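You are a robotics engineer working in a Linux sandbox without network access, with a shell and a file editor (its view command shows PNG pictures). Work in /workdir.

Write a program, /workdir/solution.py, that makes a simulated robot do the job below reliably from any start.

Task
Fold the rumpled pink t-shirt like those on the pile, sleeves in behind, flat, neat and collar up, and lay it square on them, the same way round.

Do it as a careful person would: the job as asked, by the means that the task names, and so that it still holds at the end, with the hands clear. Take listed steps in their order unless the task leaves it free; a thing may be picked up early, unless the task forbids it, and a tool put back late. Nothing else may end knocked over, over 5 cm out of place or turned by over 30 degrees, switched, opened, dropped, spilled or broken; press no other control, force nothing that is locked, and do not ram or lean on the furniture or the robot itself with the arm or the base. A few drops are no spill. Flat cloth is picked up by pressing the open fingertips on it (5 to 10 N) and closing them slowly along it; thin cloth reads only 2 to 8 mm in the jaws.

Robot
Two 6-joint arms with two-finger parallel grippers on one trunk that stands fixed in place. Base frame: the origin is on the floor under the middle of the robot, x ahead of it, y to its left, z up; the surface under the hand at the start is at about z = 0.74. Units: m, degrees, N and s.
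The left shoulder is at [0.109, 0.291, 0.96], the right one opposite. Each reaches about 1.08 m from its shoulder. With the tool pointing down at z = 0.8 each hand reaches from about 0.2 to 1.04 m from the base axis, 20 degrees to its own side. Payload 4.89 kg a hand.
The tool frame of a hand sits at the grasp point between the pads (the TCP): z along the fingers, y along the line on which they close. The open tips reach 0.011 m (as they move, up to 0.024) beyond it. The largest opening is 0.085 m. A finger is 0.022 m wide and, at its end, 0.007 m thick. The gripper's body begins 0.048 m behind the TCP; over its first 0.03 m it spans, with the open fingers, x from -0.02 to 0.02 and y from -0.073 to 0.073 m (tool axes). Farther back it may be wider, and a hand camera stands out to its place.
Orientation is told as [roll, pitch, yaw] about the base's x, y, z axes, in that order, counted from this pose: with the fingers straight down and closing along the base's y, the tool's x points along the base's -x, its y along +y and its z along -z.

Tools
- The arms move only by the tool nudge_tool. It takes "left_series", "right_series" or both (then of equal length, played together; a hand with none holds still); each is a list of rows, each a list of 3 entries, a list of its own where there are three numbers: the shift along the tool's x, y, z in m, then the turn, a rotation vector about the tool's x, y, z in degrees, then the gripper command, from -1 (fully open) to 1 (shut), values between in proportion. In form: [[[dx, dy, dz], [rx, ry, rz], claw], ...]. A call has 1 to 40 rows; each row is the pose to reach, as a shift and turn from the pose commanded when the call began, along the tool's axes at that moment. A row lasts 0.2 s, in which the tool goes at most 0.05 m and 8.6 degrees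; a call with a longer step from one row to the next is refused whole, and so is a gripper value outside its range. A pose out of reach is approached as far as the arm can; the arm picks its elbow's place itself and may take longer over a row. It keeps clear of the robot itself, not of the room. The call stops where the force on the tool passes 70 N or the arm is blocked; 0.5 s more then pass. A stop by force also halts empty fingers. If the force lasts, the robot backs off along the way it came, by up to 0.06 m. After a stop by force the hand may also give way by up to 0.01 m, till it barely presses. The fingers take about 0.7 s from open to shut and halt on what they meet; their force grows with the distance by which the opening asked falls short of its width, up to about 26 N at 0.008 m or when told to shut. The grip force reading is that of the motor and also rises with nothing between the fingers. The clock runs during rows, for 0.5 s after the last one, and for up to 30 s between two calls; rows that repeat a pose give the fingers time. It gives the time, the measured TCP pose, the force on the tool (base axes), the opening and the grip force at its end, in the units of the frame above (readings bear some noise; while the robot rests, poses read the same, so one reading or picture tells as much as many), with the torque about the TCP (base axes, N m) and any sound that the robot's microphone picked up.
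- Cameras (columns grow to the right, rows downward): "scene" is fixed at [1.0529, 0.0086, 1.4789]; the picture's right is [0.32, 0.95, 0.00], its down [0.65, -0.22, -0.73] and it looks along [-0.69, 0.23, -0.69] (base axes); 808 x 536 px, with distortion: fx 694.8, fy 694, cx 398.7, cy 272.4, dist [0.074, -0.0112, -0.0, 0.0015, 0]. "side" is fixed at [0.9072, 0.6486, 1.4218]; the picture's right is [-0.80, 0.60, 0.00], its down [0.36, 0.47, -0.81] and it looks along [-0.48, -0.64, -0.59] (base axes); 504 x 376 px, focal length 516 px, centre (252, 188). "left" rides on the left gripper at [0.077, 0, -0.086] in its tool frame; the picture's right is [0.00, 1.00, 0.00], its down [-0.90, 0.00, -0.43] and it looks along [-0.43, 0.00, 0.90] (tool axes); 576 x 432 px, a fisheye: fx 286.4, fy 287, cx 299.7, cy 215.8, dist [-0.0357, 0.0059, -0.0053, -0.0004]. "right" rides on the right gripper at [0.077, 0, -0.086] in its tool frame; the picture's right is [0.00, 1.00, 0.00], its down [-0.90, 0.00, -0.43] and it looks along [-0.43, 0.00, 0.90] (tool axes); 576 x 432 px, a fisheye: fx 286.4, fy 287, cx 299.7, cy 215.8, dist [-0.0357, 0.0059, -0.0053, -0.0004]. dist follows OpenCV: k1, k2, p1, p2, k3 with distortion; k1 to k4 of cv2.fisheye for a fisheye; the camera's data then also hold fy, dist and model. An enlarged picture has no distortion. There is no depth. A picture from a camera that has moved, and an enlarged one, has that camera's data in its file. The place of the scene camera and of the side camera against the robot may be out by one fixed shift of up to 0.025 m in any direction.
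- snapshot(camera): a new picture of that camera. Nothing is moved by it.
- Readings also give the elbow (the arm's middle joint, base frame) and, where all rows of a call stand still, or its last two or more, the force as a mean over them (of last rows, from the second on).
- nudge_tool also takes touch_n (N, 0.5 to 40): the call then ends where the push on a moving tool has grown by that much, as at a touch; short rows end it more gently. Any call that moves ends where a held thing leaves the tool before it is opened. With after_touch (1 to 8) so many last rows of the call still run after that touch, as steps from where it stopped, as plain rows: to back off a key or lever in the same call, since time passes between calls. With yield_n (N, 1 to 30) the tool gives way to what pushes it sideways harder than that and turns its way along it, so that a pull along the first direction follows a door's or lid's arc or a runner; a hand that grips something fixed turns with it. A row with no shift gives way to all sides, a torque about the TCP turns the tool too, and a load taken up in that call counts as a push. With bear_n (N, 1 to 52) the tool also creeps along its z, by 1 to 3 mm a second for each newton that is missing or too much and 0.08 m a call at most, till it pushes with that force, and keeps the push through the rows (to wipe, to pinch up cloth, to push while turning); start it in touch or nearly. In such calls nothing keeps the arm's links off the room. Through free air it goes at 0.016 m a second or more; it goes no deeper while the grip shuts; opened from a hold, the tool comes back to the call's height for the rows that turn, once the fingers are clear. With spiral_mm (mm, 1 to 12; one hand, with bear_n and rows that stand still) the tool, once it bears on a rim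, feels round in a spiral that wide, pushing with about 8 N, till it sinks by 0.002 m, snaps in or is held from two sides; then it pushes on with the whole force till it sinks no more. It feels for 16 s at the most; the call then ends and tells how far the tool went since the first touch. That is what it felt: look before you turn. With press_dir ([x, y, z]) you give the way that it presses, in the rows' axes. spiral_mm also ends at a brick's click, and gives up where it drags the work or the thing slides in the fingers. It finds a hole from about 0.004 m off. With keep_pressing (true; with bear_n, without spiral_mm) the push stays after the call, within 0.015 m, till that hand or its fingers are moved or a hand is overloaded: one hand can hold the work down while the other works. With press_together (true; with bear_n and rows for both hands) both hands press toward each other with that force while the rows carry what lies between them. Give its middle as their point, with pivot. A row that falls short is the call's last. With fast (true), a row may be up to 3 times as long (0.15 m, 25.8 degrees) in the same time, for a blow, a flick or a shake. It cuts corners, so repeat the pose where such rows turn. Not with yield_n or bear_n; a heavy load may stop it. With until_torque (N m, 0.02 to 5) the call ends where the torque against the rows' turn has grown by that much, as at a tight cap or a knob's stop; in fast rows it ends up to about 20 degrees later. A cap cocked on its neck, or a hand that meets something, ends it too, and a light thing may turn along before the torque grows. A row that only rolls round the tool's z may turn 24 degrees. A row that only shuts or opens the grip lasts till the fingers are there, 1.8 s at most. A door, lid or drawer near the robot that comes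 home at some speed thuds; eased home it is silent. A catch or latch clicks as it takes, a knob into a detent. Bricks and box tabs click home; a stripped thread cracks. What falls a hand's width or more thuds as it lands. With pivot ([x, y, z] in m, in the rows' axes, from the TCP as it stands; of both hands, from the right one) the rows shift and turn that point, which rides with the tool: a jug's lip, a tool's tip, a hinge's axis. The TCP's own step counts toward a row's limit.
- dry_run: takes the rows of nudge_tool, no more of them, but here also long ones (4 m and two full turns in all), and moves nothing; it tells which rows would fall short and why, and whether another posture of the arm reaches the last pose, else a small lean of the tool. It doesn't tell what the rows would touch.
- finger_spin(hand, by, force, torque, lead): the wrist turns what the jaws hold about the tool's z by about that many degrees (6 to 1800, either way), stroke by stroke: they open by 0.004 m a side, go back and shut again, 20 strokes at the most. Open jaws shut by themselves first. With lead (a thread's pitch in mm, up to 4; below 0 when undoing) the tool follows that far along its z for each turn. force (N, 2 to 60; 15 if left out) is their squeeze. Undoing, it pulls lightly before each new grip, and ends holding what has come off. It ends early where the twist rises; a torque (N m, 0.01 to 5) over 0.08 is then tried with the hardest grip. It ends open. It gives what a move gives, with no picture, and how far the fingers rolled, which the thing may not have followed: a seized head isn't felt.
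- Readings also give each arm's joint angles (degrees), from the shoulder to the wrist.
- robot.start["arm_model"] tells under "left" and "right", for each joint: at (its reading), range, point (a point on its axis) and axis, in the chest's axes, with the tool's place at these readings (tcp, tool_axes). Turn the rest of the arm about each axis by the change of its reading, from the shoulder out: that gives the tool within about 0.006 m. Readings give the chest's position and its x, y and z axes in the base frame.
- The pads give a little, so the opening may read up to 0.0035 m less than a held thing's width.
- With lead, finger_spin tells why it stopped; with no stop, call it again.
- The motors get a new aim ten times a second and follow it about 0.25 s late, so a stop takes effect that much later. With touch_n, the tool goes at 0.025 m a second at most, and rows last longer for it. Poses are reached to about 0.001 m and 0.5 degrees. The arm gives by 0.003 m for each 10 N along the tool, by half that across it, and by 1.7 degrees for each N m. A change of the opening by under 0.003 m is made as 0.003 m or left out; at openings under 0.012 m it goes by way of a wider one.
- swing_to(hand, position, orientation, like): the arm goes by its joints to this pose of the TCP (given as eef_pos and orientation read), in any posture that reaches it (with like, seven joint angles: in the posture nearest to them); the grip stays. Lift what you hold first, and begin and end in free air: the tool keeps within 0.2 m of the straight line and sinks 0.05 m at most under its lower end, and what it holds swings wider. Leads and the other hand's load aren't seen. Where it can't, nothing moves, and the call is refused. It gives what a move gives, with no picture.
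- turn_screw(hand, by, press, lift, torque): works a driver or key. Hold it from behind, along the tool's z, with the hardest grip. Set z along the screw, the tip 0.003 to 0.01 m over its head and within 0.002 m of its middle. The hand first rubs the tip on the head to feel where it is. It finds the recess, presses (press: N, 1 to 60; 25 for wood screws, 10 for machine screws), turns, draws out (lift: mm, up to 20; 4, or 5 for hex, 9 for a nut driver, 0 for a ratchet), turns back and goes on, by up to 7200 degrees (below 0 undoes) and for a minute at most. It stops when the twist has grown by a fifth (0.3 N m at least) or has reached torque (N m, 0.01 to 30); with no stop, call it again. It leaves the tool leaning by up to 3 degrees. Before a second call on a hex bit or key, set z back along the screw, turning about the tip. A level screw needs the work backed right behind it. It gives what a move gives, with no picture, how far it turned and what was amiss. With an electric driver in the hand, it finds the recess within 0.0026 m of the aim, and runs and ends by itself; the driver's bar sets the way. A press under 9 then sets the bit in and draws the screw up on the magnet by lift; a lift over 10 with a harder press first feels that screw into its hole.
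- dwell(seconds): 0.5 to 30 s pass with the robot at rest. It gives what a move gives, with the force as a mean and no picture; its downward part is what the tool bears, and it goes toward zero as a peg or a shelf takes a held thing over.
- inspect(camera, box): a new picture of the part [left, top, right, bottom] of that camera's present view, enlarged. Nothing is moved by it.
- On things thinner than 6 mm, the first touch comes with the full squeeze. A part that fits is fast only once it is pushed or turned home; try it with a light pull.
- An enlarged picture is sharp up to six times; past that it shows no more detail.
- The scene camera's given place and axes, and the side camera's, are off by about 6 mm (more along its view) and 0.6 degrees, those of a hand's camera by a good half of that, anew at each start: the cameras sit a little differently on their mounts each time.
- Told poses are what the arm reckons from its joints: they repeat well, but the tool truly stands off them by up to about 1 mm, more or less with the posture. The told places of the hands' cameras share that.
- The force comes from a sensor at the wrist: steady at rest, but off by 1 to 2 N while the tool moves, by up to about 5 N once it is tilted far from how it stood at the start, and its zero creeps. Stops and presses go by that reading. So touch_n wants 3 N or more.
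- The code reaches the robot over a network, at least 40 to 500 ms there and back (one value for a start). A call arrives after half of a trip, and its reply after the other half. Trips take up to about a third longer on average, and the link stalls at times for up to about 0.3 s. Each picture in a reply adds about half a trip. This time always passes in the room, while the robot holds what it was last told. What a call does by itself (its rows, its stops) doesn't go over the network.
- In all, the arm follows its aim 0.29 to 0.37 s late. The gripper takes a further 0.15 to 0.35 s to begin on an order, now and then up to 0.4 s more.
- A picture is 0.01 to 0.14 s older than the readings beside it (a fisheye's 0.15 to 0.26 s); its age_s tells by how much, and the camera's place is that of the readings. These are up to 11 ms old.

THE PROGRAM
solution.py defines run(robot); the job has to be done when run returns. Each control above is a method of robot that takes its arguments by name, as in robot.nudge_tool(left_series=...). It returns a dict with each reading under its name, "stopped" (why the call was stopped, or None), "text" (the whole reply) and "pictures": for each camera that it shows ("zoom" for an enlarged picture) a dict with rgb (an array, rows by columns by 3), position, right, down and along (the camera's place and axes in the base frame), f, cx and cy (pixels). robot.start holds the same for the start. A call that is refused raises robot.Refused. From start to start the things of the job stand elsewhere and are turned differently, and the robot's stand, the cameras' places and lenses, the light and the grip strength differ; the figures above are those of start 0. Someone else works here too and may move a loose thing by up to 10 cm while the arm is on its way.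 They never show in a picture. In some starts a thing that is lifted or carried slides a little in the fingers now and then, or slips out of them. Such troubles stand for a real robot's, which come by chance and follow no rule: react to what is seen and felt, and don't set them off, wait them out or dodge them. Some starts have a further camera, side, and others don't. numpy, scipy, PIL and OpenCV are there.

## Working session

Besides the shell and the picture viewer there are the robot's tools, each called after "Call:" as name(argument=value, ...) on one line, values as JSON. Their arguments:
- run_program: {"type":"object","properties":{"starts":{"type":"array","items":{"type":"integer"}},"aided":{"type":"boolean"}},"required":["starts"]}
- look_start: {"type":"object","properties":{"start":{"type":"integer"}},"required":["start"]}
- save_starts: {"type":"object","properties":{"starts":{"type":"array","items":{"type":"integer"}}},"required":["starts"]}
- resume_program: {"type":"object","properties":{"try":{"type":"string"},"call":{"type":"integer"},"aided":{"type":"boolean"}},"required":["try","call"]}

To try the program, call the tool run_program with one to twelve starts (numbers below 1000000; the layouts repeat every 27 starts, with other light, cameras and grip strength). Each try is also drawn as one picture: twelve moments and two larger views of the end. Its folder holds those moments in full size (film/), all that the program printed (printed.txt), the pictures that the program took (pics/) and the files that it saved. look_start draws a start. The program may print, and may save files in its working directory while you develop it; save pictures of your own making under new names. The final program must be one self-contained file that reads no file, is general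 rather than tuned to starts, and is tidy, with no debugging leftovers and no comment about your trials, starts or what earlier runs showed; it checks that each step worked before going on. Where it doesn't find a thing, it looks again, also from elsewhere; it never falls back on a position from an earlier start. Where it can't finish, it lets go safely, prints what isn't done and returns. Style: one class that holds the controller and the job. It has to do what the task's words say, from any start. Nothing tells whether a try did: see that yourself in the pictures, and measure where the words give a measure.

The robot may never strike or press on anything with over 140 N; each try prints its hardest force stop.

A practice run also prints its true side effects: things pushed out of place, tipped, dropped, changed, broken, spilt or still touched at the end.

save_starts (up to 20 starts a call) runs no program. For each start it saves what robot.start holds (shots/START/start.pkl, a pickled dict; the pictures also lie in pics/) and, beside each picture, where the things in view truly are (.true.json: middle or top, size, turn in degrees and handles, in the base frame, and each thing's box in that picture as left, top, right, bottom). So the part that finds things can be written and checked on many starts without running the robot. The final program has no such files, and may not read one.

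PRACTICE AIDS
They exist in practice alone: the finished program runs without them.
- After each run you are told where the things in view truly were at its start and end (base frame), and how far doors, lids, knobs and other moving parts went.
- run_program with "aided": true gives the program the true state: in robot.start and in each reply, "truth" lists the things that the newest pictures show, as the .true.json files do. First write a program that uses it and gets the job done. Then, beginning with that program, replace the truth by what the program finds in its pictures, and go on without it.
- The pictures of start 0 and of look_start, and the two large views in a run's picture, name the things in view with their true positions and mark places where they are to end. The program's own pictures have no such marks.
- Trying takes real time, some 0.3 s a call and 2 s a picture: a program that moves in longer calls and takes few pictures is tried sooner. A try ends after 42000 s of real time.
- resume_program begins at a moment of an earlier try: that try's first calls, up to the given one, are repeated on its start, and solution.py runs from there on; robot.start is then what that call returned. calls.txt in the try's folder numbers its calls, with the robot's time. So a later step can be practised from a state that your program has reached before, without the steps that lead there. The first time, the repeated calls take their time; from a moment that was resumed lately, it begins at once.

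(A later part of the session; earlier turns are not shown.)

```bash
cd /workdir && sed -n 420,860p solution.py
```

```text
    neck = NECK + shifts[best] + 1j * rise[best].mean()
    hem = (extreme(ring, 1 - 1j) + extreme(ring, -1 - 1j)) / 2
    origin, across = origin + neck * across, across * unit(neck - hem) / 1j
    origin -= NECK * across
    flaws, rounding = [rise[best].std() / 0.007, abs(abs(neck - hem) - NECK.imag + 0.004) / 0.022], 0.0
    for side in SIDE:
        half = mirrored((view.ring - origin) / across, side)
        seam = half[(half.real > 0.06) & (abs(half.imag - 0.13) < 0.07)]
        sleeve = half[abs(half.imag - 0.29) < 0.07]
        flaws += [abs(seam.real - HEM.real).max(initial=0) / 0.017, abs(extreme(half, 1 - 1j) - HEM) / 0.028,
                  abs(half - SHOULDER).min() / 0.015, abs(half - COLLAR).min() / 0.009,
                  (0.21 - sleeve.real.max(initial=0)) / 0.03]
        corner = complex(nearest(half, HEM + 0.07j).real, nearest(half, 0.07).imag)
        rounding += dot(corner - extreme(half, 1 - 1j), along(-45))
    # Where the hem's lower layer is turned under, only its rounded corners show it.
    flaws.append(rounding / 0.018)
    return origin, across, max(flaws)


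class ShirtFolder:
    """Controls the robot and does the job. A step that fails raises RuntimeError."""

    def __init__(self, robot):
        self.robot, self.state = robot, robot.start
        self.origin, self.axes = np.array([0.0, 0.0, 0.74]), np.eye(3)
        self.level = np.zeros(2)
        self.opening = [OPEN, OPEN]
        self.grid = make_grid(-0.08 - 0.08j, 0.78 + 0.86j, 0.002)
        self.neighbours, self.pile, self.pile_top = [], None, 0.042
        self.near = self.mid = self.centre = self.span = 0.0
        self.bare, self.skew, self.been_over_pile = None, 0j, False

    # ---- Readings

    def local(self, point):
        return (np.asarray(point, float) - self.origin) @ self.axes

    @property
    def forward(self):
        return plane(self.axes[0])

    def shoulder(self, hand):
        return self.local(np.add(self.state["chest position"], [0.06, 0.42 * SIDE[hand], 0.0]))

    def heading(self, hand, point):
        """The yaw at which the hand's last joint is in the middle of its range."""
        out = point - plane(self.shoulder(hand))
        return bearing(out) + SIDE[hand] * np.degrees(np.arcsin(0.134 / max(abs(out), 0.135)))

    def pose(self, hand):
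        turn = Rotation.from_euler("xyz", self.state[NAMES[hand] + "_orientation"], degrees=True).as_matrix()
        yaw, roll, pitch = Rotation.from_matrix(self.axes.T @ turn).as_euler("ZXY", degrees=True)
        joints = self.state[NAMES[hand] + "_joint angles"]
        wound = bearing(self.forward) + SIDE[hand] * (joints[6] - joints[0])
        q = np.array([0, 0, 0, wound + wrap(yaw - wound), -pitch, roll, self.opening[hand]])
        q[:3] = self.local(self.state[NAMES[hand] + "_eef_pos"]) - tool_pose(q)[0] - [0, 0, self.level[hand]]
        return q

    def place(self, hand):
        return plane(self.pose(hand))

    def holds(self, hand):
        return self.opening[hand] == 0 and self.state[NAMES[hand] + "_grip_width"] > 0.0008

    def picture(self, hand):
        pic = self.robot.snapshot(camera=NAMES[hand])["pictures"][NAMES[hand]]
        return dict(pic, position=self.local(pic["position"]),
                    **{axis: np.asarray(pic[axis]) @ self.axes for axis in ("right", "down", "along")})

    # ---- Moving

    def room(self, poses):
        """Everything that has to stay positive for these poses of both hands, in metres."""
        gaps, arms = [], []
        for hand in BOTH:
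            balls, radii, joints = arm_model(SIDE[hand], self.shoulder(hand), poses[..., hand, :])
            body, lower = balls[..., 4:23, :], balls[..., :23, :]
            gaps += joints + [
                least(body[..., 2] - radii[4:23]) - 0.008,
                least(dot(plane(lower) - plane(self.shoulder(hand)), self.forward) - radii[:23]) - 0.07,
                gap_between(balls[..., :16, :], radii[:16], balls[..., -6:, :], radii[-6:]) - 0.01,
                gap_between(balls[..., :8, :], radii[:8], balls[..., 19:30, :], radii[19:30])]
            gaps += [gap_to_box(lower, radii[:23], *box) for box in self.neighbours]
            if self.pile is not None:
                corners = extreme(self.pile, -1).real + 1j * self.span, self.pile.real.max() + 1j * self.pile.imag.max()
                gaps.append(np.minimum(gap_to_box(body, radii[4:23], *corners, self.pile_top + 0.005),
                                       gap_to_box(balls[..., :4, :], radii[:4], *corners, 0.015) + 0.006))
            arms += [balls, radii]
        return np.stack(gaps + [gap_between(*arms) - 0.006], -1)

    def relax(self, wish, give, tie=0.0):
        """The poses nearest to the wished ones that leave room, and what each costs; tie smooths a path."""
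        def poses(shifts):
            q = np.repeat(wish[:, None], shifts.shape[1], 1)
            q[..., :6] += shifts.reshape(count, -1, 2, 6) * give[:, None]
            return q

        def strain(shifts):
            q = poses(shifts)
            return 6 * np.logaddexp(0, -np.concatenate([self.room(q), q[..., 2] - lowest], -1) / 0.003)

        count = len(wish)
        lowest = np.minimum(wish[:, None, :, 2], 0.08) - 0.015
        steps = np.eye(count) - np.eye(count, k=-1)
        chain = np.eye(count) + tie * steps.T @ steps
        curved = (500 * np.radians(give) ** 2 * [0, 0, 0, 0.3, 1, 1]).reshape(count, 12)
        shift = np.zeros((count, 12))
        cost = (strain(shift[:, None])[:, 0] ** 2).sum(-1)
        for _ in range(40 if cost.max() > 0.02 else 0):
            probes = strain(shift[:, None] + 0.005 * np.eye(13, 12, -1))
            slopes = (probes[:, 1:] - probes[:, :1]) / 0.005
            stiffness = np.kron(chain, np.eye(12)) + linalg.block_diag(*(slopes @ np.swapaxes(slopes, 1, 2)))
            stiffness += np.diag((curved * probes[:, 0].max(-1, keepdims=True)).ravel())
            pull = chain @ shift + (slopes @ probes[:, 0, :, None])[..., 0]
            step = np.linalg.solve(stiffness, -pull.ravel()).reshape(count, 1, 12)
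            trials = shift[:, None] + np.array([0, 0.1, 0.4, 1, 2.5])[:, None] * step
            costs = (strain(trials) ** 2).sum(-1) + (trials * np.tensordot(chain, trials, 1)).sum(-1)
            best = np.arange(count), costs.sum(0).argmin() if tie else costs.argmin(1)
            before, shift, cost = cost, trials[best], costs[best]
            if (abs(before - cost) < 0.01 + 0.003 * abs(cost)).all():
                break
        return poses(shift[:, None])[:, 0], cost

    @staticmethod
    def waypoint(last, at=None, height=None, yaw=None, lean=None, opening=None, pose=None, **_):
        """The pose that follows `last`; lean is the way the fingers point, as long as their angle from upright."""
        q = np.array(last if pose is None else pose, float)
        tilt = complex(q[4], q[5]) * along(q[3]) if lean is None else lean
        if at is not None:
            q[:2] = at.real, at.imag
        for k, value in ((2, height), (3, yaw), (6, opening)):
            q[k] = q[k] if value is None else value
        tilt *= along(-q[3])
        q[4:6] = tilt.real, tilt.imag
        return q

    def resting_give(self, hand):
        return FREE if self.opening[hand] > 0 and self.pose(hand)[2] > 0.06 else FIXED

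    def plan(self, ways, speed, finer=1):
        """Poses of both hands, row by row, that lead through the waypoints."""
        path = [np.array([self.pose(hand) for hand in BOTH])]
        gives = [np.array([ways[hand][0].get("give", HELD) if hand in ways else self.resting_give(hand)
                           for hand in BOTH])]
        turn_rate = 20.0 if speed > 0.24 else 8.0
        for k in range(max(map(len, ways.values()))):
            start, goal, give, rows = path[-1], path[-1].copy(), gives[-1].copy(), 1
            for hand, way in ways.items():
                if k < len(way):
                    goal[hand] = self.waypoint(start[hand], **way[k])
                    give[hand] = way[k].get("give", give[hand])
                    change = goal[hand] - start[hand]
                    rows = max(rows, way[k].get("rows", 1), finer * np.linalg.norm(change[:3]) / (0.2 * speed),
                               finer * np.linalg.norm(change[3:6]) / turn_rate)
            rows = int(np.ceil(rows - 1e-6))
            path += list(np.linspace(start, goal, rows + 1)[1:])
            gives += list(np.geomspace(gives[-1], give, rows + 1)[1:])
        eased, _ = self.relax(np.array(path[1:]), np.array(gives[1:]), tie=4.0)
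        tightest = min(-0.008, self.room(path[0]).min() - 0.002)
        # The arms have to keep clear of each other between the rows too; shorter rows follow a bend more closely.
        apart = self.room(np.linspace(np.concatenate([path[:1], eased[:-1]]), eased, 6)[1:])[..., -1].min()
        if apart < min(-0.002, self.room(eased)[:, -1].min() - 0.003) and finer == 1:
            return self.plan(ways, speed, 3)
        if min(apart, self.room(eased).min()) < tightest:
            raise RuntimeError("the arms find no clear way")
        rows = [path[0]]
        for goal in eased:
            (p, axes), (p_next, axes_next) = tool_pose(rows[-1]), tool_pose(goal)
            turn = np.degrees(Rotation.from_matrix(np.swapaxes(axes, 1, 2) @ axes_next).magnitude().max())
            shift = np.linalg.norm(p_next - p, axis=1).max()
            parts = max(1, shift / (0.14 if speed > 0.24 else 0.047), turn / (24.0 if speed > 0.24 else 8.2))
            rows += list(np.linspace(rows[-1], goal, int(np.ceil(parts)) + 1)[1:])
        return np.array(rows[1:])

    def crowding(self, ways, speed):
        """How close the arms come to each other on the way through these waypoints; 0 if they stay well apart."""
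        try:
            return np.maximum(0.015 - self.room(self.plan(ways, speed))[:, -1], 0).sum()
        except RuntimeError:
            return np.inf

    def move(self, ways, speed=0.3, keep=(), touch=None):
        """Takes hands through their waypoints, checking that those in `keep` go on holding the shirt.

        With touch, the move ends at that force, and the result tells whether it did.
        """
        rows, setbacks = self.plan(ways, speed), 0
        options = {"touch_n": touch} if touch else {"fast": True} if speed > 0.24 else {}
        while len(rows):
            part, series = rows[:40], {}
            for hand in BOTH:
                (p, axes), (goals, turns) = tool_pose(self.pose(hand)), tool_pose(part[:, hand])
                shifts, turns = (goals - p) @ axes, Rotation.from_matrix(axes.T @ turns).as_rotvec(degrees=True)
                claws = np.clip(1 - 2 * part[:, hand, 6] / OPEN, -1, 1)
                if hand in ways or abs(shifts).max() > 0.002 or abs(turns).max() > 1:
                    entries = zip(shifts.tolist(), turns.tolist(), claws.tolist())
                    series[NAMES[hand] + "_series"] = list(map(list, entries))
            try:
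                self.state = self.robot.nudge_tool(**series, **options)
            except self.robot.Refused as refusal:
                raise RuntimeError(f"a move was refused: {refusal}") from refusal
            now = np.array([self.pose(hand) for hand in BOTH])
            now[:, 6] = [self.state[name + "_grip_width"] for name in NAMES]
            off = np.linalg.norm((part - now)[..., :6] * [1, 1, 1, 0.002, 0.002, 0.002], axis=-1).max(1)
            through = touch or off[-1] < 0.02 and not self.state["stopped"]
            done = len(part) if through else np.argmin(off + 0.2 * abs(part - now)[..., 6].max(1))
            now[:, 6] = self.opening = part[min(done, len(part) - 1), :, 6].tolist()
            if not all(map(self.holds, keep)):
                raise RuntimeError("the shirt slipped out of a hand")
            if touch:
                return bool(self.state["stopped"])
            setbacks += done < len(part)
            if setbacks > 1 or off.min() > 0.06:
                raise RuntimeError("an arm did not get through: " + (self.state["stopped"] or "it fell short"))
            rows = rows[done if through else min(done + 1, len(rows) - 1):]
            if len(rows):
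                rows = np.concatenate([np.linspace(now, rows[0], 3, endpoint=False)[1:], rows])
        return False

    def rise(self, hand, height=0.09):
        return dict(height=max(height, self.pose(hand)[2]), give=np.maximum(HELD, FREE * [0.1, 0.1, 0, 0, 0, 0]))

    def touch_down(self, hand, point, floor):
        """The height at which the fingertips meet what is at this point."""
        grip = SimpleNamespace(at=point, out=1j * along(self.heading(hand, point)), play=60)
        stance, _ = self.stance({hand: grip}, 0.05, floor - 0.025)
        self.move({hand: [dict(pose=stance[hand], height=floor + 0.16, give=FREE),
                          dict(height=floor + 0.03, give=PINCH)]}, 0.4)
        touched = self.move({hand: [dict(height=floor - 0.025, give=FIXED)]}, 0.02, touch=5)
        height = self.pose(hand)[2] + 0.0003 * self.state[NAMES[hand] + "_force"][2]
        self.move({hand: [dict(height=floor + 0.06, give=PINCH), dict(height=floor + 0.2, give=FREE)]}, 0.4)
        if not touched:
            raise RuntimeError("nothing was felt under the fingertips")
        return height

    # ---- Pinching and letting go

    def stance(self, grips, opening, floor=0.0):
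        """Poses of both hands for pinches, and what they cost.

        A grip has `at` (between the fingertips) and `out` (the line of closing). It may have `lean`, a liked
        `yaw`, a `twist` to be made later, and `play`, the angle by which the line of closing may give way.
        """
        choices, give = [], []
        for hand in BOTH:
            if hand not in grips:
                choices.append([(self.pose(hand), 0.0)])
                give.append(self.resting_give(hand))
                continue
            grip = SimpleNamespace(**{"lean": 0j, "twist": 0.0, "play": PINCH[3], **vars(grips[hand])})
            home = self.heading(hand, grip.at)
            liked = getattr(grip, "yaw", home - 40 * SIDE[hand])
            yaws = home + wrap(bearing(grip.out) - 90 - home, 180) + np.array([-180, 0, 180])
            choices.append([(self.waypoint(np.zeros(7), grip.at, floor, yaw, grip.lean, opening),
                             ((yaw - liked) / 90) ** 2 + (max(0, abs(yaw + grip.twist - home) - 140) / 30) ** 2)
                            for yaw in yaws if abs(yaw - home) < 190])
            give.append(np.r_[PINCH[:3], grip.play, PINCH[4:]])
        pairs = list(product(*choices))
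        poses, cost = self.relax(np.array([[a[0], b[0]] for a, b in pairs]), np.array([give] * len(pairs)))
        cost = cost + [a[1] + b[1] for a, b in pairs] + 100 * (self.room(poses).min(-1) < -0.004)
        return poses[cost.argmin()], cost.min()

    def approach(self, poses, height, keep):
        """Brings hands over these poses, one after the other where their ways would cross."""
        def ways(late):
            return {hand: [self.rise(hand), *[dict(give=FREE)] * (hand == late),
                           dict(pose=pose, height=height + 0.08, give=FREE / 3), dict(height=height, give=CLOSING)]
                    for hand, pose in poses.items()}

        late = None
        if len(poses) == 2 and self.crowding(ways(None), 0.55) > 0.012:
            late = min((None, *BOTH), key=lambda hand: self.crowding(ways(hand), 0.55))
        self.move(ways(late), 0.55, keep)

    def pinch(self, grips, opening=0.045, floor=0.0, hover=0.03, steady=False, keep=()):
        """Presses the open fingertips on the cloth and closes them; steady keeps the inner finger in its place."""
        stance, cost = self.stance(grips, opening, floor)
        if cost > 100:
            raise RuntimeError("the place to pinch is out of reach")
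        self.approach({hand: stance[hand] for hand in grips}, floor + hover, keep)
        for deeper in (0.0, 0.002):
            ways = {}
            for hand in (hand for hand in grips if not self.holds(hand)):
                line = 1j * along(stance[hand, 3])
                line *= np.sign(dot(line, grips[hand].out))
                start, low = plane(stance[hand]) - 2 * deeper * line, floor - deeper
                ways[hand] = [dict(height=floor + 0.03, give=FIXED), dict(opening=opening)] if deeper else []
                ways[hand] += [dict(at=start, height=low + up, give=CLOSING) for up in (0.01, 0.002, 0)]
                # A slight sideways jog keeps each row to its nominal time while the fingers close.
                for share, jog in zip((1, 0.7, 0.35, 0, 0, 0), (0.0012j, 0) * 3):
                    point = start + (jog - steady * (1 - share) * opening / 2) * line
                    ways[hand].append(dict(at=point, opening=share * opening))
            self.move(ways, 0.3, keep)
            if all(map(self.holds, grips)):
                return
        raise RuntimeError("the fingers closed on nothing")

    def release(self, sweeps, opening=0.03, keep=()):
        """Opens the hands, strokes the pinched edge flat along `sweeps` and lifts them."""
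        ways = {}
        for hand, sweep in sweeps.items():
            point, height = self.place(hand), self.pose(hand)[2]
            ways[hand] = [dict(opening=opening, give=FIXED), dict(at=point + 0.1 * sweep, give=HELD),
                          dict(at=point + sweep, height=height + 0.004, rows=2),
                          dict(at=point + 1.1 * sweep, height=height + 0.07, give=HELD * [5, 5, 1, 1, 1, 1])]
        self.move(ways, 0.35, keep)

    # ---- Looking

    def viewpoint(self, hand, target, height, aside, turn=0):
        """The pose nearest to straight above the target, within reach, from which the hand's camera sees it."""
        yaw = bearing(self.forward) / 2 - 8 * SIDE[hand] + turn
        for back in np.arange(0.04, 0.6, 0.02):
            q = np.array([0, 0, 0, yaw, np.degrees(np.arctan2(back, height)) - 10, 0, OPEN])
            p, axes = tool_pose(q)
            q[:3] = raised(target + (1j * aside * SIDE[hand] - back) * along(yaw), height) - axes @ CAMERA - p
            if arm_model(SIDE[hand], self.shoulder(hand), q)[2][0] > 0.02:
                break
        return q

    def survey(self):
        """Finds the table, the pile and the heap, from more than one place if need be."""
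        for ahead, aside, height in ((0.42, 0.04, 0.52), (0.55, 0.1, 0.58), (0.4, -0.1, 0.58), (0.45, 0.25, 0.58)):
            self.move({hand: [self.rise(hand, 0.33), dict(at=ahead + 1j * (aside + 0.28 * SIDE[hand]), height=height,
                                                          yaw=0, lean=3, opening=OPEN, give=AIMED)]
                       for hand in BOTH}, 0.4)
            if self.read_table([self.picture(hand) for hand in BOTH]):
                return
        raise RuntimeError("the shirt and the pile were not found")

    def read_table(self, pics):
        """Sets the table's frame and the pile's outline from two pictures; tells whether both were seen."""
        grid = make_grid(0.1 - 0.9j, 1.25 + 0.95j, 0.004)
        tops = blobs(opened(np.any([colours(pic, grid.at, 0.0)[0] for pic in pics], 0), 2), 8000)
        if not tops:
            return False
        table = tops[0]
        within = fill(grid, hull(grid.at[table]))
        blue, pink, white = np.any([colours(pic, grid.at, 0.03) for pic in pics], 0)
        pink &= within & ~blue
        fabric = opened(solid(pink | (white & within & ~blue & grown(opened(pink, 2), 8)), 1), 3)
        for radius in range(8, 20):
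            cores = blobs(opened(fabric, radius), 600)[:2]
            if len(cores) == 2:
                break
        else:
            return False
        gaps = [ndimage.distance_transform_edt(~core) for core in cores]
        things = [grid.at[fabric & (gaps[i] < np.minimum(gaps[1 - i], 0.45 * radius))] for i in (0, 1)]
        # The pile is the larger and the squarer of the two.
        bulk = [(len(z) * grid.cell ** 2) ** 2 / np.prod(cv2.minAreaRect(np.c_[z.real, z.imag].astype("f4"))[1])
                for z in things]
        if max(bulk) < 0.8 * FOLDED_WIDTH * FOLDED_LENGTH:
            return False
        heap, pile = (things[i] for i in np.argsort(bulk))
        rim = grid.at[grown(table, 1) & ~table & ~shrunk(within, 3)]
        angle = max(np.arange(0, 90, 0.5), key=lambda a: sum(
            (np.bincount(np.round((dot(rim, along(a + q)) + 2) / grid.cell).astype(int)) ** 2).sum() for q in (0, 90)))
        to_pile = bearing(pile.mean() - heap.mean())
        turn = along(to_pile - 90 + wrap(angle - to_pile, 90))
        top, heap = grid.at[table] / turn, heap.mean() / turn
        corner = complex(np.percentile(top.real[abs(top.imag - heap.imag) < 0.2], 0.1),
                         np.percentile(top.imag[abs(top.real - heap.real) < 0.2], 0.1))
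        self.origin = self.origin + raised(corner * turn, 0.0)
        self.axes = Rotation.from_euler("z", np.angle(turn)).as_matrix()
        self.bare = grid.at[shrunk(table & ~pink, 16)] / turn - corner
        self.set_pile(hull(pile / turn - corner))
        return True

    def set_pile(self, ring):
        """Notes where the pile is and chooses the place to work beside it."""
        self.pile, self.span = ring, ring.imag.min()
        # Other things stand behind the pile and to the left of it.
        self.neighbours = [(complex(ring.real.max() + 0.025, self.span + 0.02), 2 + 2j, 0.13),
                           (1j * (ring.imag.max() + 0.012), 2 + 2j, 0.28)]
        robot = plane(self.local([0, 0, 0]))
        widest = max(self.span - 0.26, self.span / 2)
        self.mid = np.clip((robot + 0.85 * self.forward).imag, min(0.26, widest), widest)
        self.near = max(0.012, (0.40 - dot(1j * self.mid - robot, self.forward)) / self.forward.real)
        self.centre = complex(self.near + 0.2, self.mid)

    def feel_table(self):
        for hand in BOTH:
            spots = self.bare[(self.bare.imag < self.span - 0.05) & (self.bare.real > self.near)]
            spots = spots[abs(spots - plane(self.shoulder(hand))) < 0.92]
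            if len(spots):
                spot = spots[np.argmin(abs(spots - self.centre - 0.15j * SIDE[hand]))]
                self.level[hand] += self.touch_down(hand, spot, 0.0)
                self.move({hand: [dict(pose=self.viewpoint(hand, self.centre, 0.55, 0.2), give=FREE)]}, 0.6)

    def follow_pile(self, pic):
        """Keeps up with the pile, should somebody have moved it."""
        grid = make_grid(self.pile.mean() - 0.3 - 0.3j, self.pile.mean() + 0.3 + 0.3j, 0.005)
        blue, pink, white = colours(pic, grid.at, 0.03)
        pile = fill(grid, self.pile)
        shift = grid.cell * best_shift(1.0 * (pink | white) - blue, 1.3 * pile - 0.3 * grown(pile, 4), 24)
        if abs(shift) > 0.02 and blue[pile].mean() > 0.04:
            self.set_pile(self.pile + shift)

    def see(self, pics, height=0.004):
        """The loose shirt as the pictures of one hand or both show it, or None."""
        grid = self.grid
        hidden = fill(grid, self.pile)
        for pic in pics.values():
            eye, rise = plane(pic["position"]), pic["position"][2]
            hidden |= fill(grid, eye + (self.pile - eye) * (rise - height) / (rise - 0.05)) & (grid.at.imag > self.span)
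        shown = ~grown(hidden, 5)
        if len(pics) == 2:
            seen = [colours(pics[hand], grid.at, height) for hand in BOTH]
            around = grown((seen[LEFT][1] | seen[RIGHT][1]) & shown, 12) & shown
            self.skew = grid.cell * best_shift(*[(1.0 * pink - blue) * around for blue, pink, _ in seen], 8) / 2
        blue, pink, white = np.any([colours(pics[hand], grid.at + SIDE[hand] * self.skew, height) for hand in pics], 0)
        white &= (grid.at.real > 0.012) & (grid.at.imag > 0.012) & ~pink
        fabric = solid((pink | white) & ~blue, 2)
        parts = blobs(opened(fabric & shown, 3), 600)[:4]
        if not parts:
            return None
        mask = grown(max(parts, key=lambda part: (part & pink).sum()), 3) & fabric
        view = SimpleNamespace(grid=grid, mask=mask, cloth=grid.at[mask], ring=outline(grid, mask),
                               area=mask.sum() * grid.cell ** 2, print=grid.at[opened(white & shrunk(mask, 3), 2)])
        return view

    def search(self):
        """Looks for the shirt on the table with both hands, from other places too; gives the view or None."""
        for offset in (0, 0.15j, 0.15, -0.1 - 0.1j):
            self.move({hand: [dict(self.rise(hand), opening=OPEN),
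                              dict(pose=self.viewpoint(hand, self.centre + offset, 0.55, 0.2), give=AIMED)]
                       for hand in BOTH}, 0.6)
            pics = {hand: self.picture(hand) for hand in BOTH}
            self.follow_pile(pics[LEFT])
            view = self.see(pics)
            if view:
                return view
        return None

    def look(self):
        view = self.search()
        if view is None:
            raise RuntimeError("the shirt is not in sight")
        return view
```

```bash
cd /workdir && sed -n 860,1313p solution.py
```

```text
    def find_pile(self, top, turn=0):
        """Looks down on the pile, from a second place too if need be."""
        for height, aside in ((0.42, -0.03), (0.56, -0.1)):
            above = self.viewpoint(LEFT, self.pile.mean(), height, aside, turn)
            self.move({LEFT: [dict(self.rise(LEFT), opening=OPEN), dict(pose=above, give=AIMED)]}, 0.5)
            pic = self.picture(LEFT)
            pile = read_pile(pic, self.pile.mean(), top)
            if pile:
                return pile
        raise RuntimeError("the pile is not in sight")

    # ---- Spreading the shirt

    def shortfall(self, places, heights):
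        """How far the hands fall short of each of these pairs of places."""
        wish = np.tile([self.pose(hand) for hand in BOTH], (len(places), 1, 1))
        wish[..., :3], wish[..., 4:6] = raised(np.array(places), heights), 0
        poses, _ = self.relax(wish, np.tile(HELD, (len(places), 2, 1)))
        return np.linalg.norm((poses - wish)[..., :3], axis=-1).max(1) - np.minimum(self.room(poses).min(-1), 0)

    def string_out(self, hand):
        """Lifts the shirt with one hand and lays it out in a line; gives the grip for its far tip."""
        other, way, middle = 1 - hand, 1j * self.forward * SIDE[hand], self.centre - 0.02
        top, end = middle - 0.1 * way, middle + 0.2 * way
        yaw = self.pose(hand)[3]
        yaw += np.clip(self.heading(hand, middle) - yaw, -60, 60)
        watch, low = self.viewpoint(other, middle - 0.06 * way, 0.4, 0.12), self.pose(hand)[2]
        self.move({hand: [dict(height=low + 0.003), dict(height=low + 0.02, rows=2), dict(height=low + 0.15),
                          dict(at=top, height=0.52, yaw=yaw, lean=0, give=HELD * [5, 5, 3, 1, 1, 1]), dict(rows=2),
                          dict(height=0.445), dict(at=(top + end) / 2, height=0.28, rows=3),
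                          dict(at=end, height=0.115, rows=3)],
                   other: [dict(opening=OPEN, give=FREE), {}, self.rise(other, 0.18),
                           dict(pose=watch, at=middle - 0.36 * way, height=0.31, give=FREE), {}, {}, {},
                           dict(pose=watch, give=AIMED)]}, 0.45, keep=[hand])
        view = self.see({other: self.picture(other)}, 0.008)
        reach = abs(view.cloth - end) * (dot(view.cloth - end, way) < -0.03) if view else np.zeros(1)
        if reach.max() < 0.16:
            raise RuntimeError("the shirt did not trail out")
        tip = view.cloth[reach.argmax()]
        out = unit(tip - view.cloth[abs(view.cloth - tip) < 0.06].mean())
        return SimpleNamespace(at=tip - 0.025 * out, out=1j * out, play=45)

    def take_heap(self, view):
        """Pinches an outlying part of the shirt, however it lies; gives the hand that holds it."""
        middle = view.cloth.mean()
        spots = view.ring - 0.03 * np.exp(1j * np.angle(view.ring - middle))
        free = (spots.real > 0.02) & (spots.imag > 0.02) & (spots.imag < self.span - 0.035)
        spots = spots[free & lookup(view.grid, view.mask, spots)]
        for spot in spots[np.argsort(-abs(spots - middle))][:240:20]:
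            grip = SimpleNamespace(at=spot, out=1j * unit(spot - middle), play=45)
            cost, hand = min((self.stance({hand: grip}, 0.05)[1] + 10 * abs(spot - plane(self.shoulder(hand))), hand)
                             for hand in BOTH)
            if cost < 20:
                self.pinch({hand: grip}, 0.05, floor=0.003, hover=0.08)
                return hand
        if (view.cloth.imag > self.span).any():
            return self.take_off_pile()
        raise RuntimeError("no part of the shirt is within reach")

    def take_off_pile(self):
        """Pinches the shirt that lies on top of the pile; gives the hand that holds it."""
        grip = SimpleNamespace(at=self.pile.mean() - 0.03j, out=1, play=45)
        self.pinch({LEFT: grip}, 0.05, floor=self.pile_top + 0.003, hover=0.08)
        return LEFT

    def funnel(self, hand):
        """From any hold, passes the shirt on by its lowest tips till two corners are held, and lays it out."""
        for _ in range(2):
            self.pinch({1 - hand: self.string_out(hand)}, 0.05, floor=0.001, hover=0.04, keep=[hand])
            hand = 1 - hand
        twists = [np.clip(self.heading(hand, self.centre) - self.pose(hand)[3], -30, 30) for hand in BOTH]
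        self.spread(twists, 0.37, 0.3, complex(self.near + 0.06, self.mid), -1, stretch=0.11)

    def spread(self, twists, gap, length, finish, draw, across=1j, stretch=0.05, drag=0.04):
        """Hangs the shirt between both hands, pulls it taut and lays it down while drawing it toward `finish`."""
        def pair(point):
            return [point + side * across * gap / 2 for side in SIDE]

        middle, half = (self.place(LEFT) + self.place(RIGHT)) / 2, (self.place(LEFT) - self.place(RIGHT)) / 2
        hold = finish - draw * length
        hold = complex(np.clip(hold.real, self.near + 0.08, self.near + 0.26), hold.imag)
        turn, ways = wrap(bearing(across) - bearing(half)), {}
        for hand in BOTH:
            ways[hand] = [dict(height=self.pose(hand)[2] + 0.07)]
            for share, height in ((0.35, 0.55), (0.7, 0.85), (1, 1)):
                arm = unit(half) * along(share * turn) * (abs(half) + min(1, 2 * share) * (gap / 2 - abs(half)))
                ways[hand].append(dict(at=middle + share * (hold - middle) + SIDE[hand] * arm, lean=0,
                                       height=height * (length + 0.1), yaw=self.pose(hand)[3] + share * twists[hand]))
        self.move(ways, 0.35, keep=BOTH)
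        self.move({hand: [dict(at=self.place(hand) + SIDE[hand] * across * stretch)] for hand in BOTH},
                  0.05, keep=BOTH, touch=3)
        gap = abs(self.place(LEFT) - self.place(RIGHT)) - 0.012
        too_wide = max(0, pair(finish)[LEFT].imag + 0.025 - self.span)
        gap, finish = gap - too_wide, finish - 0.5j * too_wide
        runs = length + drag - np.arange(0, 0.2, 0.02)
        short = self.shortfall([pair(finish - draw * run) for run in runs], length + 0.035)
        run = runs[np.argmin(np.maximum(short, 0.003))]
        course = [(run, length + 0.035, 0, 1), (run - 0.04, length - 0.035, 0, 2),
                  (0.05, 0.026, 25, 8), (0, 0.004, 25, 2)]
        self.move({hand: [dict(at=pair(finish - draw * back)[hand], height=height, lean=-lean * draw, rows=rows)
                          for back, height, lean, rows in course] for hand in BOTH}, 0.3, keep=BOTH)
        ends = [self.place(hand) for hand in BOTH]
        self.release({hand: 0.028 * draw for hand in BOTH})
        return ends

    @staticmethod
    def edge_grips(handles, across=1j):
        """Grips for a left and a right handle, with the twists that turn the held edge into line with the hands."""
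        return {hand: SimpleNamespace(at=handle.edge - 0.007 * handle.out, out=handle.out, play=25,
                                      twist=wrap(bearing(-SIDE[hand] * across) - bearing(handle.inward)))
                for hand, handle in enumerate(handles)}

    def take_edge(self, grips):
        """Pinches with both hands; gives the twists that their wrists have room for."""
        self.pinch(grips, 0.042)
        wound = [self.pose(hand)[3] - self.heading(hand, self.centre) for hand in BOTH]
        return [np.clip(wound[hand] + grips[hand].twist, -140, 140) - wound[hand] for hand in BOTH]

    def choose_edge(self, view, lay, face_up, history):
        """Which edge to lift the shirt by, "hem" or "top", and its handles; None if neither lies open."""
        repeats = {"hem": 0.25 * (history[-1:] == ["hem"] and not face_up) + 0.15 * (history[-2:] == ["hem"] * 2),
                   "top": 0.05 + 0.25 * (history[-1:] == ["top"])}
        plans = []
        for edge, course in (("hem", (0.03 + 0j, HEM, HEM.real)), ("top", (COLLAR, TIP, 0.15))):
            handles = sorted((find_handle(view, lay, side, *course) for side in SIDE), key=lambda h: -h.edge.imag)
            apart = handles[LEFT].edge - handles[RIGHT].edge
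            cost = (2 if edge == "hem" else 1) * sum(handle.cost for handle in handles) + repeats[edge]
            cost += (abs(apart) < 0.15) + 0.004 * self.stance(self.edge_grips(handles), 0.042)[1]
            plans.append((cost, edge, handles))
        cost, edge, handles = min(plans, key=lambda plan: plan[0])
        return (edge, handles) if cost < 0.8 else (None, None)

    def lift_by_top(self, handles):
        """Hangs the shirt by its shoulders and draws it toward the robot, which lays its hem open."""
        gap = abs(handles[LEFT].point - handles[RIGHT].point) - 0.07
        length = (handles[LEFT].point + handles[RIGHT].point).imag / 2 - 0.02
        self.spread(self.take_edge(self.edge_grips(handles)), gap, length, complex(self.near + 0.062, self.mid), -1)

    def lift_by_hem(self, handles, turn_over):
        """Hangs the shirt by its hem and draws it away from the robot, collar near.

        To turn it over, it is first laid crosswise, so that each hand can take the other's corner.
        """
        gap, length = abs(handles[LEFT].point - handles[RIGHT].point) - 0.07, COLLAR.imag - 0.018
        if turn_over:
            straight = (plane(self.local([0, 0, 0])) + 0.8 * self.forward).imag
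            draw, v = min((1j, min(max(straight, 0.42), self.span - 0.07)),
                          (-1j, max(min(straight, self.span - 0.44), 0.06)), key=lambda end: abs(end[1] - straight))
            across = 1j * draw
            ends = self.spread(self.take_edge(self.edge_grips(handles, across)), gap, length,
                               complex(self.near + 0.18, v), draw, across, drag=0.0)
            view, handles = self.look(), []
            for hand in (RIGHT, LEFT):
                outward = unit(draw + SIDE[hand] * across)
                edge, out = corner_at(view, ends[hand] + 0.025 * outward, outward)
                if abs(edge - ends[hand]) > 0.07:
                    raise RuntimeError("the hem is not where it was laid")
                handles.append(SimpleNamespace(edge=edge, out=out, inward=-SIDE[hand] * across))
        self.spread(self.take_edge(self.edge_grips(handles)), gap, length, complex(self.near + length, self.mid), 1)

    def lay_flat(self):
        """Works the shirt till it lies flat and face down, collar near; gives the view of it and its frame."""
        history, failures = [], 0
        while failures < 6 and self.state["clock"] < TIME_LIMIT - 110:
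            try:
                view = self.search() if self.been_over_pile else self.look()
                if view is None:
                    self.funnel(self.take_off_pile())
                    continue
                fits = [fit_pattern(view, folds) for folds in range(3 if view.area > 0.055 else 0)]
                face_up = len(view.print) > 75
                if view.area > 0.115 and not face_up and history[-1:] == ["top"]:
                    origin, across, flaw = flat_frame(view, fits[0][1])
                    placed = abs(wrap(bearing(across) - 90)) < 15 and abs(origin + MIDDLE * across - self.centre) < 0.06
                    if placed and flaw < 1.15 + 0.25 * max(0, history.count("hem") - 1):
                        return view, origin, across
                misfit, lay = min(fits, key=lambda fit: fit[0] + 0.0008 * fit[1].size, default=(np.inf, None))
                edge, handles = self.choose_edge(view, lay, face_up, history) if misfit < 0.012 else (None, None)
                history.append(edge)
                if edge == "hem":
                    corners = laid(lay, PRINT + np.array([0, 0.002, 0.002j]))[0]
                    unfolded = ((corners[2] - corners[0]) / (corners[1] - corners[0] + 1e-9)).imag > 0
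                    self.lift_by_hem(handles, face_up and unfolded == (handles[LEFT].point.real > 0))
                elif edge == "top":
                    self.lift_by_top(handles)
                else:
                    self.funnel(self.take_heap(view))
            except TROUBLES as trouble:
                print("Spreading again, as", trouble)
                failures += 1
                self.let_go()
        raise RuntimeError("the shirt could not be spread flat")

    # ---- Folding

    def fold_over(self, arcs):
        """Swings the pinched edges over and down; an arc is (start, crease point, goal, twist, final height)."""
        ways = {}
        for hand, (start, crease, goal, twist, floor) in arcs.items():
            yaw, lag, ways[hand] = self.pose(hand)[3], self.place(hand) - start, []
            for angle in (25, 60, 95, 130, 160, 180):
                swing, share = along(angle), angle / 180
                point = crease + abs(swing.real) * ((start if angle < 90 else goal) - crease)
                ways[hand].append(dict(at=point + lag * max(0, 1 - angle / 50), yaw=yaw + share * twist,
                                       height=0.82 * abs(start - crease) * swing.imag + floor * min(1, 2 * share),
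                                       lean=-30 * share * unit(goal - crease), rows=2))
        self.move(ways, 0.24, keep=BOTH)

    def fold_side(self, side, flat, view, origin, across):
        """Folds one side with its sleeve onto the shirt's back; `flat` is the view from before any fold."""
        def half(seen):
            return mirrored((seen.ring - origin) / across, side)

        def on_table(point):
            return origin + mirrored(point, side) * across

        def hem_edge(seen):
            level = extreme(half(seen), 1 - 1j).imag + 0.022
            return complex(half(seen)[abs(half(seen).imag - level) < 0.004].real.max(), level)

        def arc(held, pull, shift, *rest):
            crease = HEM_CREASE + dot(held - HEM_CREASE, line) * line
            return *(on_table(point + shift) for point in (held, crease, 2 * crease - held + 0.008 + pull)), *rest

        opening, depth, over = 0.038, 0.023, -side * across
        seam, line = unit(TIP - SHOULDER), unit(TOP_CREASE + 0.012 - HEM_CREASE)
        # The outer finger's knuckle needs room between the sleeve and the pile.
        cramped = view.ring[abs(view.ring[:, None] - resample(self.pile, 200)).min(1) < 0.05]
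        free = view.ring.imag < cramped.imag.min(initial=self.span - 0.035)
        sleeve = half(view)[(half(view).real > 0.16) & (half(view).imag > 0.2) & free]
        if not len(sleeve):
            raise RuntimeError("a sleeve is hidden")
        tip = sleeve[np.argmin(abs(sleeve - SHOULDER - 0.105 * seam) - 0.5 * sleeve.real)]
        cuff, out = rim_at(view, on_table(tip))
        out = unit(out - over)
        hem = SimpleNamespace(at=on_table(hem_edge(view) + opening / 2 - depth), out=-over)
        top = SimpleNamespace(at=cuff + (opening / 2 - depth) * out, out=out, twist=2 * bearing(-over / out))
        far, near = min((BOTH[::side], BOTH[::-side]), key=lambda hands: self.stance(
            dict(zip(hands, (hem, top))), opening)[1] + 2 * (hands != BOTH[::side]))
        self.pinch({far: hem, near: top}, opening, steady=True)
        held = SHOULDER + abs(tip - SHOULDER) * seam - depth * mirrored(out / across, side)
        self.fold_over({far: arc(hem_edge(flat) - depth, -0.003j, hem_edge(view) - hem_edge(flat), 0, 0.012),
                        near: arc(held, 0.003j, 0, top.twist, 0.022)})
        # The sleeve is laid down short, then drawn on until the crease is seen to be in its place.
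        self.release({far: 0.022 * over}, 0.026, keep=[near])
        self.move({far: [dict(pose=self.viewpoint(far, self.centre, 0.55, 0.2), give=AIMED)]}, 0.6, keep=[near])
        view = self.see({far: self.picture(far)}) or view
        excess = half(view)[abs(half(view).imag - TOP_CREASE.imag) < 0.03].real.max(initial=0) - TOP_CREASE.real
        if excess > 0:
            self.move({near: [dict(at=self.place(near) + (0.012 + 2 * min(excess, 0.03)) * over)]}, 0.1, keep=[near])
        self.release({near: 0.022 * over}, 0.026)
        view = self.look()
        if half(view).real.max() > TOP_CREASE.real + 0.03:
            raise RuntimeError("a side did not fold in")
        return view

    def fold_half(self, view, origin, across):
        """Folds the hem up to the collar; gives the place where the hem lay."""
        opening, depth = 0.046, 0.032
        ring = (view.ring - origin) / across
        chest = ring[abs(ring.imag - 0.33) < 0.05].real
        corners = [mirrored(extreme(mirrored(ring, side), 1 - 1j), side) for side in SIDE]
        hem = np.mean(corners)
        # The hem goes a little to the left, as it tends to end up to the right of the chest.
        aside = (chest.max() + chest.min()) / 2 - hem.real + 0.003
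        # A shirt that looks short has slack in it, which hangs out when it is lifted.
        crease = max(ring.imag.max(), hem.imag + FULL_LENGTH) - FOLDED_LENGTH
        grips, arcs = {}, {}
        for hand, corner in enumerate(corners):
            out = mirrored(along(-45), SIDE[hand])
            held = corner - depth * out
            goal = complex(held.real + aside + 0.002 * SIDE[hand], 2 * crease - held.imag - 0.014)
            grips[hand] = SimpleNamespace(at=origin + (held + opening / 2 * out) * across, out=out * across,
                                          lean=-5 * out * across)
            points = held, complex(held.real + aside / 2, crease), goal
            arcs[hand] = *(origin + point * across for point in points), -25 * SIDE[hand], 0.024
        self.pinch(grips, opening, floor=0.0005, steady=True)
        self.fold_over(arcs)
        self.release({hand: 0.03j * across for hand in BOTH}, 0.026)
        return origin + hem * across

    # ---- Laying it on the pile

    @staticmethod
    def measure_packet(view, axis):
        """The middle of the folded shirt's fold, the way from its collar to there, its length and the fold's width."""
        def section(level):
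            right, left = np.percentile(z.imag[abs(z.real - level) < 0.015], [2, 98])
            return complex(level, (right + left) / 2), left - right + 0.004

        for _ in range(2):
            z = view.cloth / axis
            first, last = z.real.min(), np.percentile(z.real, 97) + 0.006
            if abs(last - first - FOLDED_LENGTH) > 0.04:
                raise RuntimeError("the shirt did not fold in half")
            (chest, _), (waist, width) = section(first + 0.055), section(last - 0.04)
            fold, axis = complex(last, waist.imag) * axis, axis * unit(waist - chest)
        if abs(np.ptp(z.imag) - FOLDED_WIDTH) > 0.045:
            raise RuntimeError("the folded shirt is out of shape")
        return fold, axis, last - first, width

    def lift_packet(self, fold, axis, holds, depth, hang):
        """Pinches the folded shirt at its fold and lets it hang; a hold is a place along the fold and a lean."""
        opening = 0.056
        self.pinch({hand: SimpleNamespace(at=fold + (aside - depth + opening / 2) * axis, out=axis, play=8,
                                          lean=(pitch - 15) * axis, yaw=bearing(axis) + 90)
                    for hand, (aside, pitch) in holds.items()}, opening, floor=0.0005, steady=True)
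        course = (0.015, 0.035, -10), (0.6 * hang, hang, 0), (0.6 * hang, hang + self.pile_top + 0.04, 0)
        self.move({hand: [dict(at=fold + (aside - depth - back) * axis, height=height, lean=(pitch + lean) * axis,
                               give=CARRIED, rows=2) for back, height, lean in course]
                   for hand, (aside, pitch) in holds.items()}, 0.24, keep=holds)

    def measure_pile(self):
        """The pile as the left camera shows it, and by how much that camera misplaces things.

        That error turns with the hand, so a second look with the hand turned tells it.
        """
        pile, yaw = self.find_pile(self.pile_top), self.pose(LEFT)[3]
        self.set_pile(pile.ring)
        turned = self.find_pile(self.pile_top, turn=135)
        error = (pile.middle - turned.middle) / (1 - along(self.pose(LEFT)[3] - yaw))
        self.pile_top = self.touch_down(LEFT, pile.middle, 0.05)
        return pile, error if abs(error) < 0.015 else 0j

    def put_on_pile(self, hem, axis):
        """Lifts the folded shirt by its fold and lays it on the pile, collar first, which turns it face up."""
        def over_pile(hand, ahead, height, lean):
            aside, pitch = holds[hand]
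            point = middle + (aside + depth - length / 2 + ahead * (1 - short / hang)) * aim
            return dict(at=point, height=self.pile_top + height, yaw=bearing(aim) + 90, lean=(pitch + lean) * aim,
                        give=CARRIED, rows=2)

        pile, error = self.measure_pile()
        fold, axis, length, width = self.measure_packet(self.look(), axis)
        if abs(self.pile.mean() - pile.ring.mean()) > 0.01:
            return self.put_on_pile(hem, axis)
        # All the cloth that was not folded over hangs below the hands, however short it looks on the table.
        length = max(length, min(FULL_LENGTH + 0.012 - dot(hem - fold, axis), FOLDED_LENGTH + 0.025))
        # The aim allows for the shirt settling a little ahead of its place and turned to the left.
        aim = pile.axis * along(-2.5)
        middle = pile.middle - error - (0.002 + 0.005j) * aim
        depth = 0.034
        hang, lane = length - depth, max(width / 2 - 0.024, 0.058)
        holds = {LEFT: (1j * lane, 5j), RIGHT: (-1j * lane, 30j)}
        # At a far pile the hands lean more and stop short; at a very far one the left hand works alone.
        strain = abs(middle + (length / 2 - 1j * lane) * aim - plane(self.shoulder(RIGHT))) - REACH
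        if strain > 0.035:
            holds, strain, aim = {LEFT: (0j, 0j)}, -0.01, pile.axis
            middle = pile.middle - error - 0.002 * aim
        short = max(0, 1.3 * strain)
        self.lift_packet(fold + dot(self.skew - error, axis) * axis, axis, holds, depth, hang)
        # The fingers end pointing along the shirt, as far as there is room behind them.
        leans = np.array([45, 30, 15, 0])
        wish = np.array([[self.waypoint(self.pose(hand), **over_pile(hand, 0.004, 0.03, lean) if hand in holds else {})
                          for hand in BOTH] for lean in leans])
        ends, cost = self.relax(wish, np.tile(CARRIED, (len(leans), 2, 1)))
        best = np.argmin(cost - leans / 15)
        first = np.interp(strain, [-0.035, 0.015], [leans[best] / 2, 52])
        last = np.minimum(8 - ends[best, :, 5], leans[best])
        self.been_over_pile = True
        self.move({hand: [dict(over_pile(hand, hang, hang + 0.035, first), rows=12),
                          dict(over_pile(hand, hang, hang + 0.015, first), rows=3)] for hand in holds},
                  0.24, keep=holds)
        self.move({hand: [over_pile(hand, ahead, max(ahead, 0.03), tilt)
                          for ahead, tilt in np.linspace([hang - 0.004, first], [0.004, last[hand]], 6)]
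                   for hand in holds}, 0.24, keep=holds)
        try:
            self.release({hand: -0.042 * aim for hand in holds}, 0.034)
        except RuntimeError:
            self.let_go()
        return pile

    def check_table(self):
        """Takes the right hand back over the place of work; raises if the shirt still lies there."""
        self.move({RIGHT: [dict(pose=self.viewpoint(RIGHT, self.centre, 0.55, 0.2), give=FREE)]}, 0.5)
        view = self.see({RIGHT: self.picture(RIGHT)})
        if view and view.area > 0.02:
            raise RuntimeError("the shirt is not on the pile")

    def pat_down(self, pile):
        """Presses the shirt on the pile flat with the open fingertips, from its fold toward its collar."""
        spots = pile.middle + pile.axis * np.array([-0.085 - 0.025j, -0.085 + 0.015j, -0.03 + 0.015j,
                                                    -0.03 - 0.025j, 0.04 - 0.025j, 0.04 + 0.015j])
        low, high = self.pile_top + 0.012, self.pile_top + 0.06
        self.move({LEFT: [dict(at=spots[0], height=high + 0.06, yaw=bearing(pile.axis), lean=0, opening=OPEN)]}, 0.3)
        pats = [[dict(at=spot, height=high), dict(height=low, rows=2), dict(rows=2), dict(height=high)]
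                for spot in spots]
        self.move({LEFT: sum(pats, []) + [dict(height=high + 0.1)]}, 0.24)

    def check_pile(self, before):
        """Compares the top of the pile with how it looked before; raises if the shirt does not match it."""
        after = self.find_pile(self.pile_top + 0.028)
        ways = before.axis * np.array([1, 1j, -1, -1j])
        beyond = max(dot(after.ring, way).max() - dot(before.ring, way).max() for way in ways)
        # The collar's seams look like creases, so only deep shadows count at that end.
        creases = (dot(after.creases - before.middle, before.axis) < 0.03).sum()
        curls = (dot(after.shadows - before.middle, before.axis) > 0.04).sum()
        # While there is time to start again, less overhang is accepted than the job allows.
        if beyond > np.interp(self.state["clock"], [TIME_LIMIT / 2, TIME_LIMIT - ATTEMPT_TIME], [0.017, 0.025]):
            raise RuntimeError("the shirt overhangs the pile")
        if max(bulge(after, side) for side in SIDE) > 0.011:
            raise RuntimeError("a side of the shirt is not straight")
        if creases > 85 or curls > 15 or len(after.print) < 0.65 * len(before.print):
            raise RuntimeError("the shirt does not lie smooth on the pile")
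        if len(before.print) > 200:
            shift = abs(after.print.mean() - before.print.mean() - 0.011 * before.axis)
            (angle, strength), (new_angle, _) = slant(before.print), slant(after.print)
            if shift > 0.025 or (strength > 0.25 and abs(wrap(new_angle - angle, 180)) > 9):
                raise RuntimeError("the shirt does not lie square on the pile")

    # ---- The job

    def let_go(self):
        """Lays down whatever is held, at the place of work, and opens the hands."""
        holding = [hand for hand in BOTH if self.holds(hand) and self.pose(hand)[2] > 0.03]
        if holding:
            with suppress(*TROUBLES):
                self.string_out(holding[0])
        with suppress(*TROUBLES):
            self.move({hand: [dict(opening=max(self.opening[hand], 0.04), give=FIXED), self.rise(hand, 0.2)]
                       for hand in BOTH})

    def attempt(self):
        if self.pile is None:
            self.survey()
            self.feel_table()
        flat, origin, across = self.lay_flat()
        view = flat
        for side in (-1, 1):
            view = self.fold_side(side, flat, view, origin, across)
        hem = self.fold_half(view, origin, across)
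        pile = self.put_on_pile(hem, -1j * across)
        self.check_table()
        with suppress(RuntimeError):
            self.pat_down(pile)
        self.check_pile(pile)

    def run(self):
        for attempts_left in (3, 2, 1, 0):
            try:
                self.attempt()
                print("The shirt lies folded on the pile.")
                return
            except TROUBLES as trouble:
                self.let_go()
                if not attempts_left or self.state["clock"] > TIME_LIMIT - ATTEMPT_TIME:
                    print("Not done: the shirt is not folded neatly on the pile, as", trouble)
                    return
                print("Starting again, as", trouble)


def run(robot):
    ShirtFolder(robot).run()
```

```bash
cd /workdir && python3 dev/fin3.py runs/030_*
```

```text
169162 beyond far/left/near/right [10, -8, 4, 6] print shift (20+5j)
236720 beyond far/left/near/right [3, -7, -3, 10] print shift (12-10j)
271800 beyond far/left/near/right [1, -8, 16, 6] print shift (-3-2j)
271800 beyond far/left/near/right [-2, 8, 7, -3] print shift (-1-1j)
457359 beyond far/left/near/right [13, -5, 0, 14] print shift (12-8j)
472984 beyond far/left/near/right [6, 6, 4, -4] print shift (7+7j)
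573089 beyond far/left/near/right [14, 8, -4, 8] print shift (4+1j)
578585 beyond far/left/near/right [5, 0, -4, 7] print shift -7j
578585 beyond far/left/near/right [4, 2, -6, 2] print shift (2-3j)
583702 beyond far/left/near/right [9, -4, -2, 8] print shift (19-5j)
751982 beyond far/left/near/right [4, -4, 12, 4] print shift (9+14j)
77851 beyond far/left/near/right [4, -2, -4, -2] print shift (2-8j)
921993 beyond far/left/near/right [5, 1, 10, -1] print shift (14-7j)
924119 beyond far/left/near/right [-1, 0, 0, 7] print shift (-1-7j)
```

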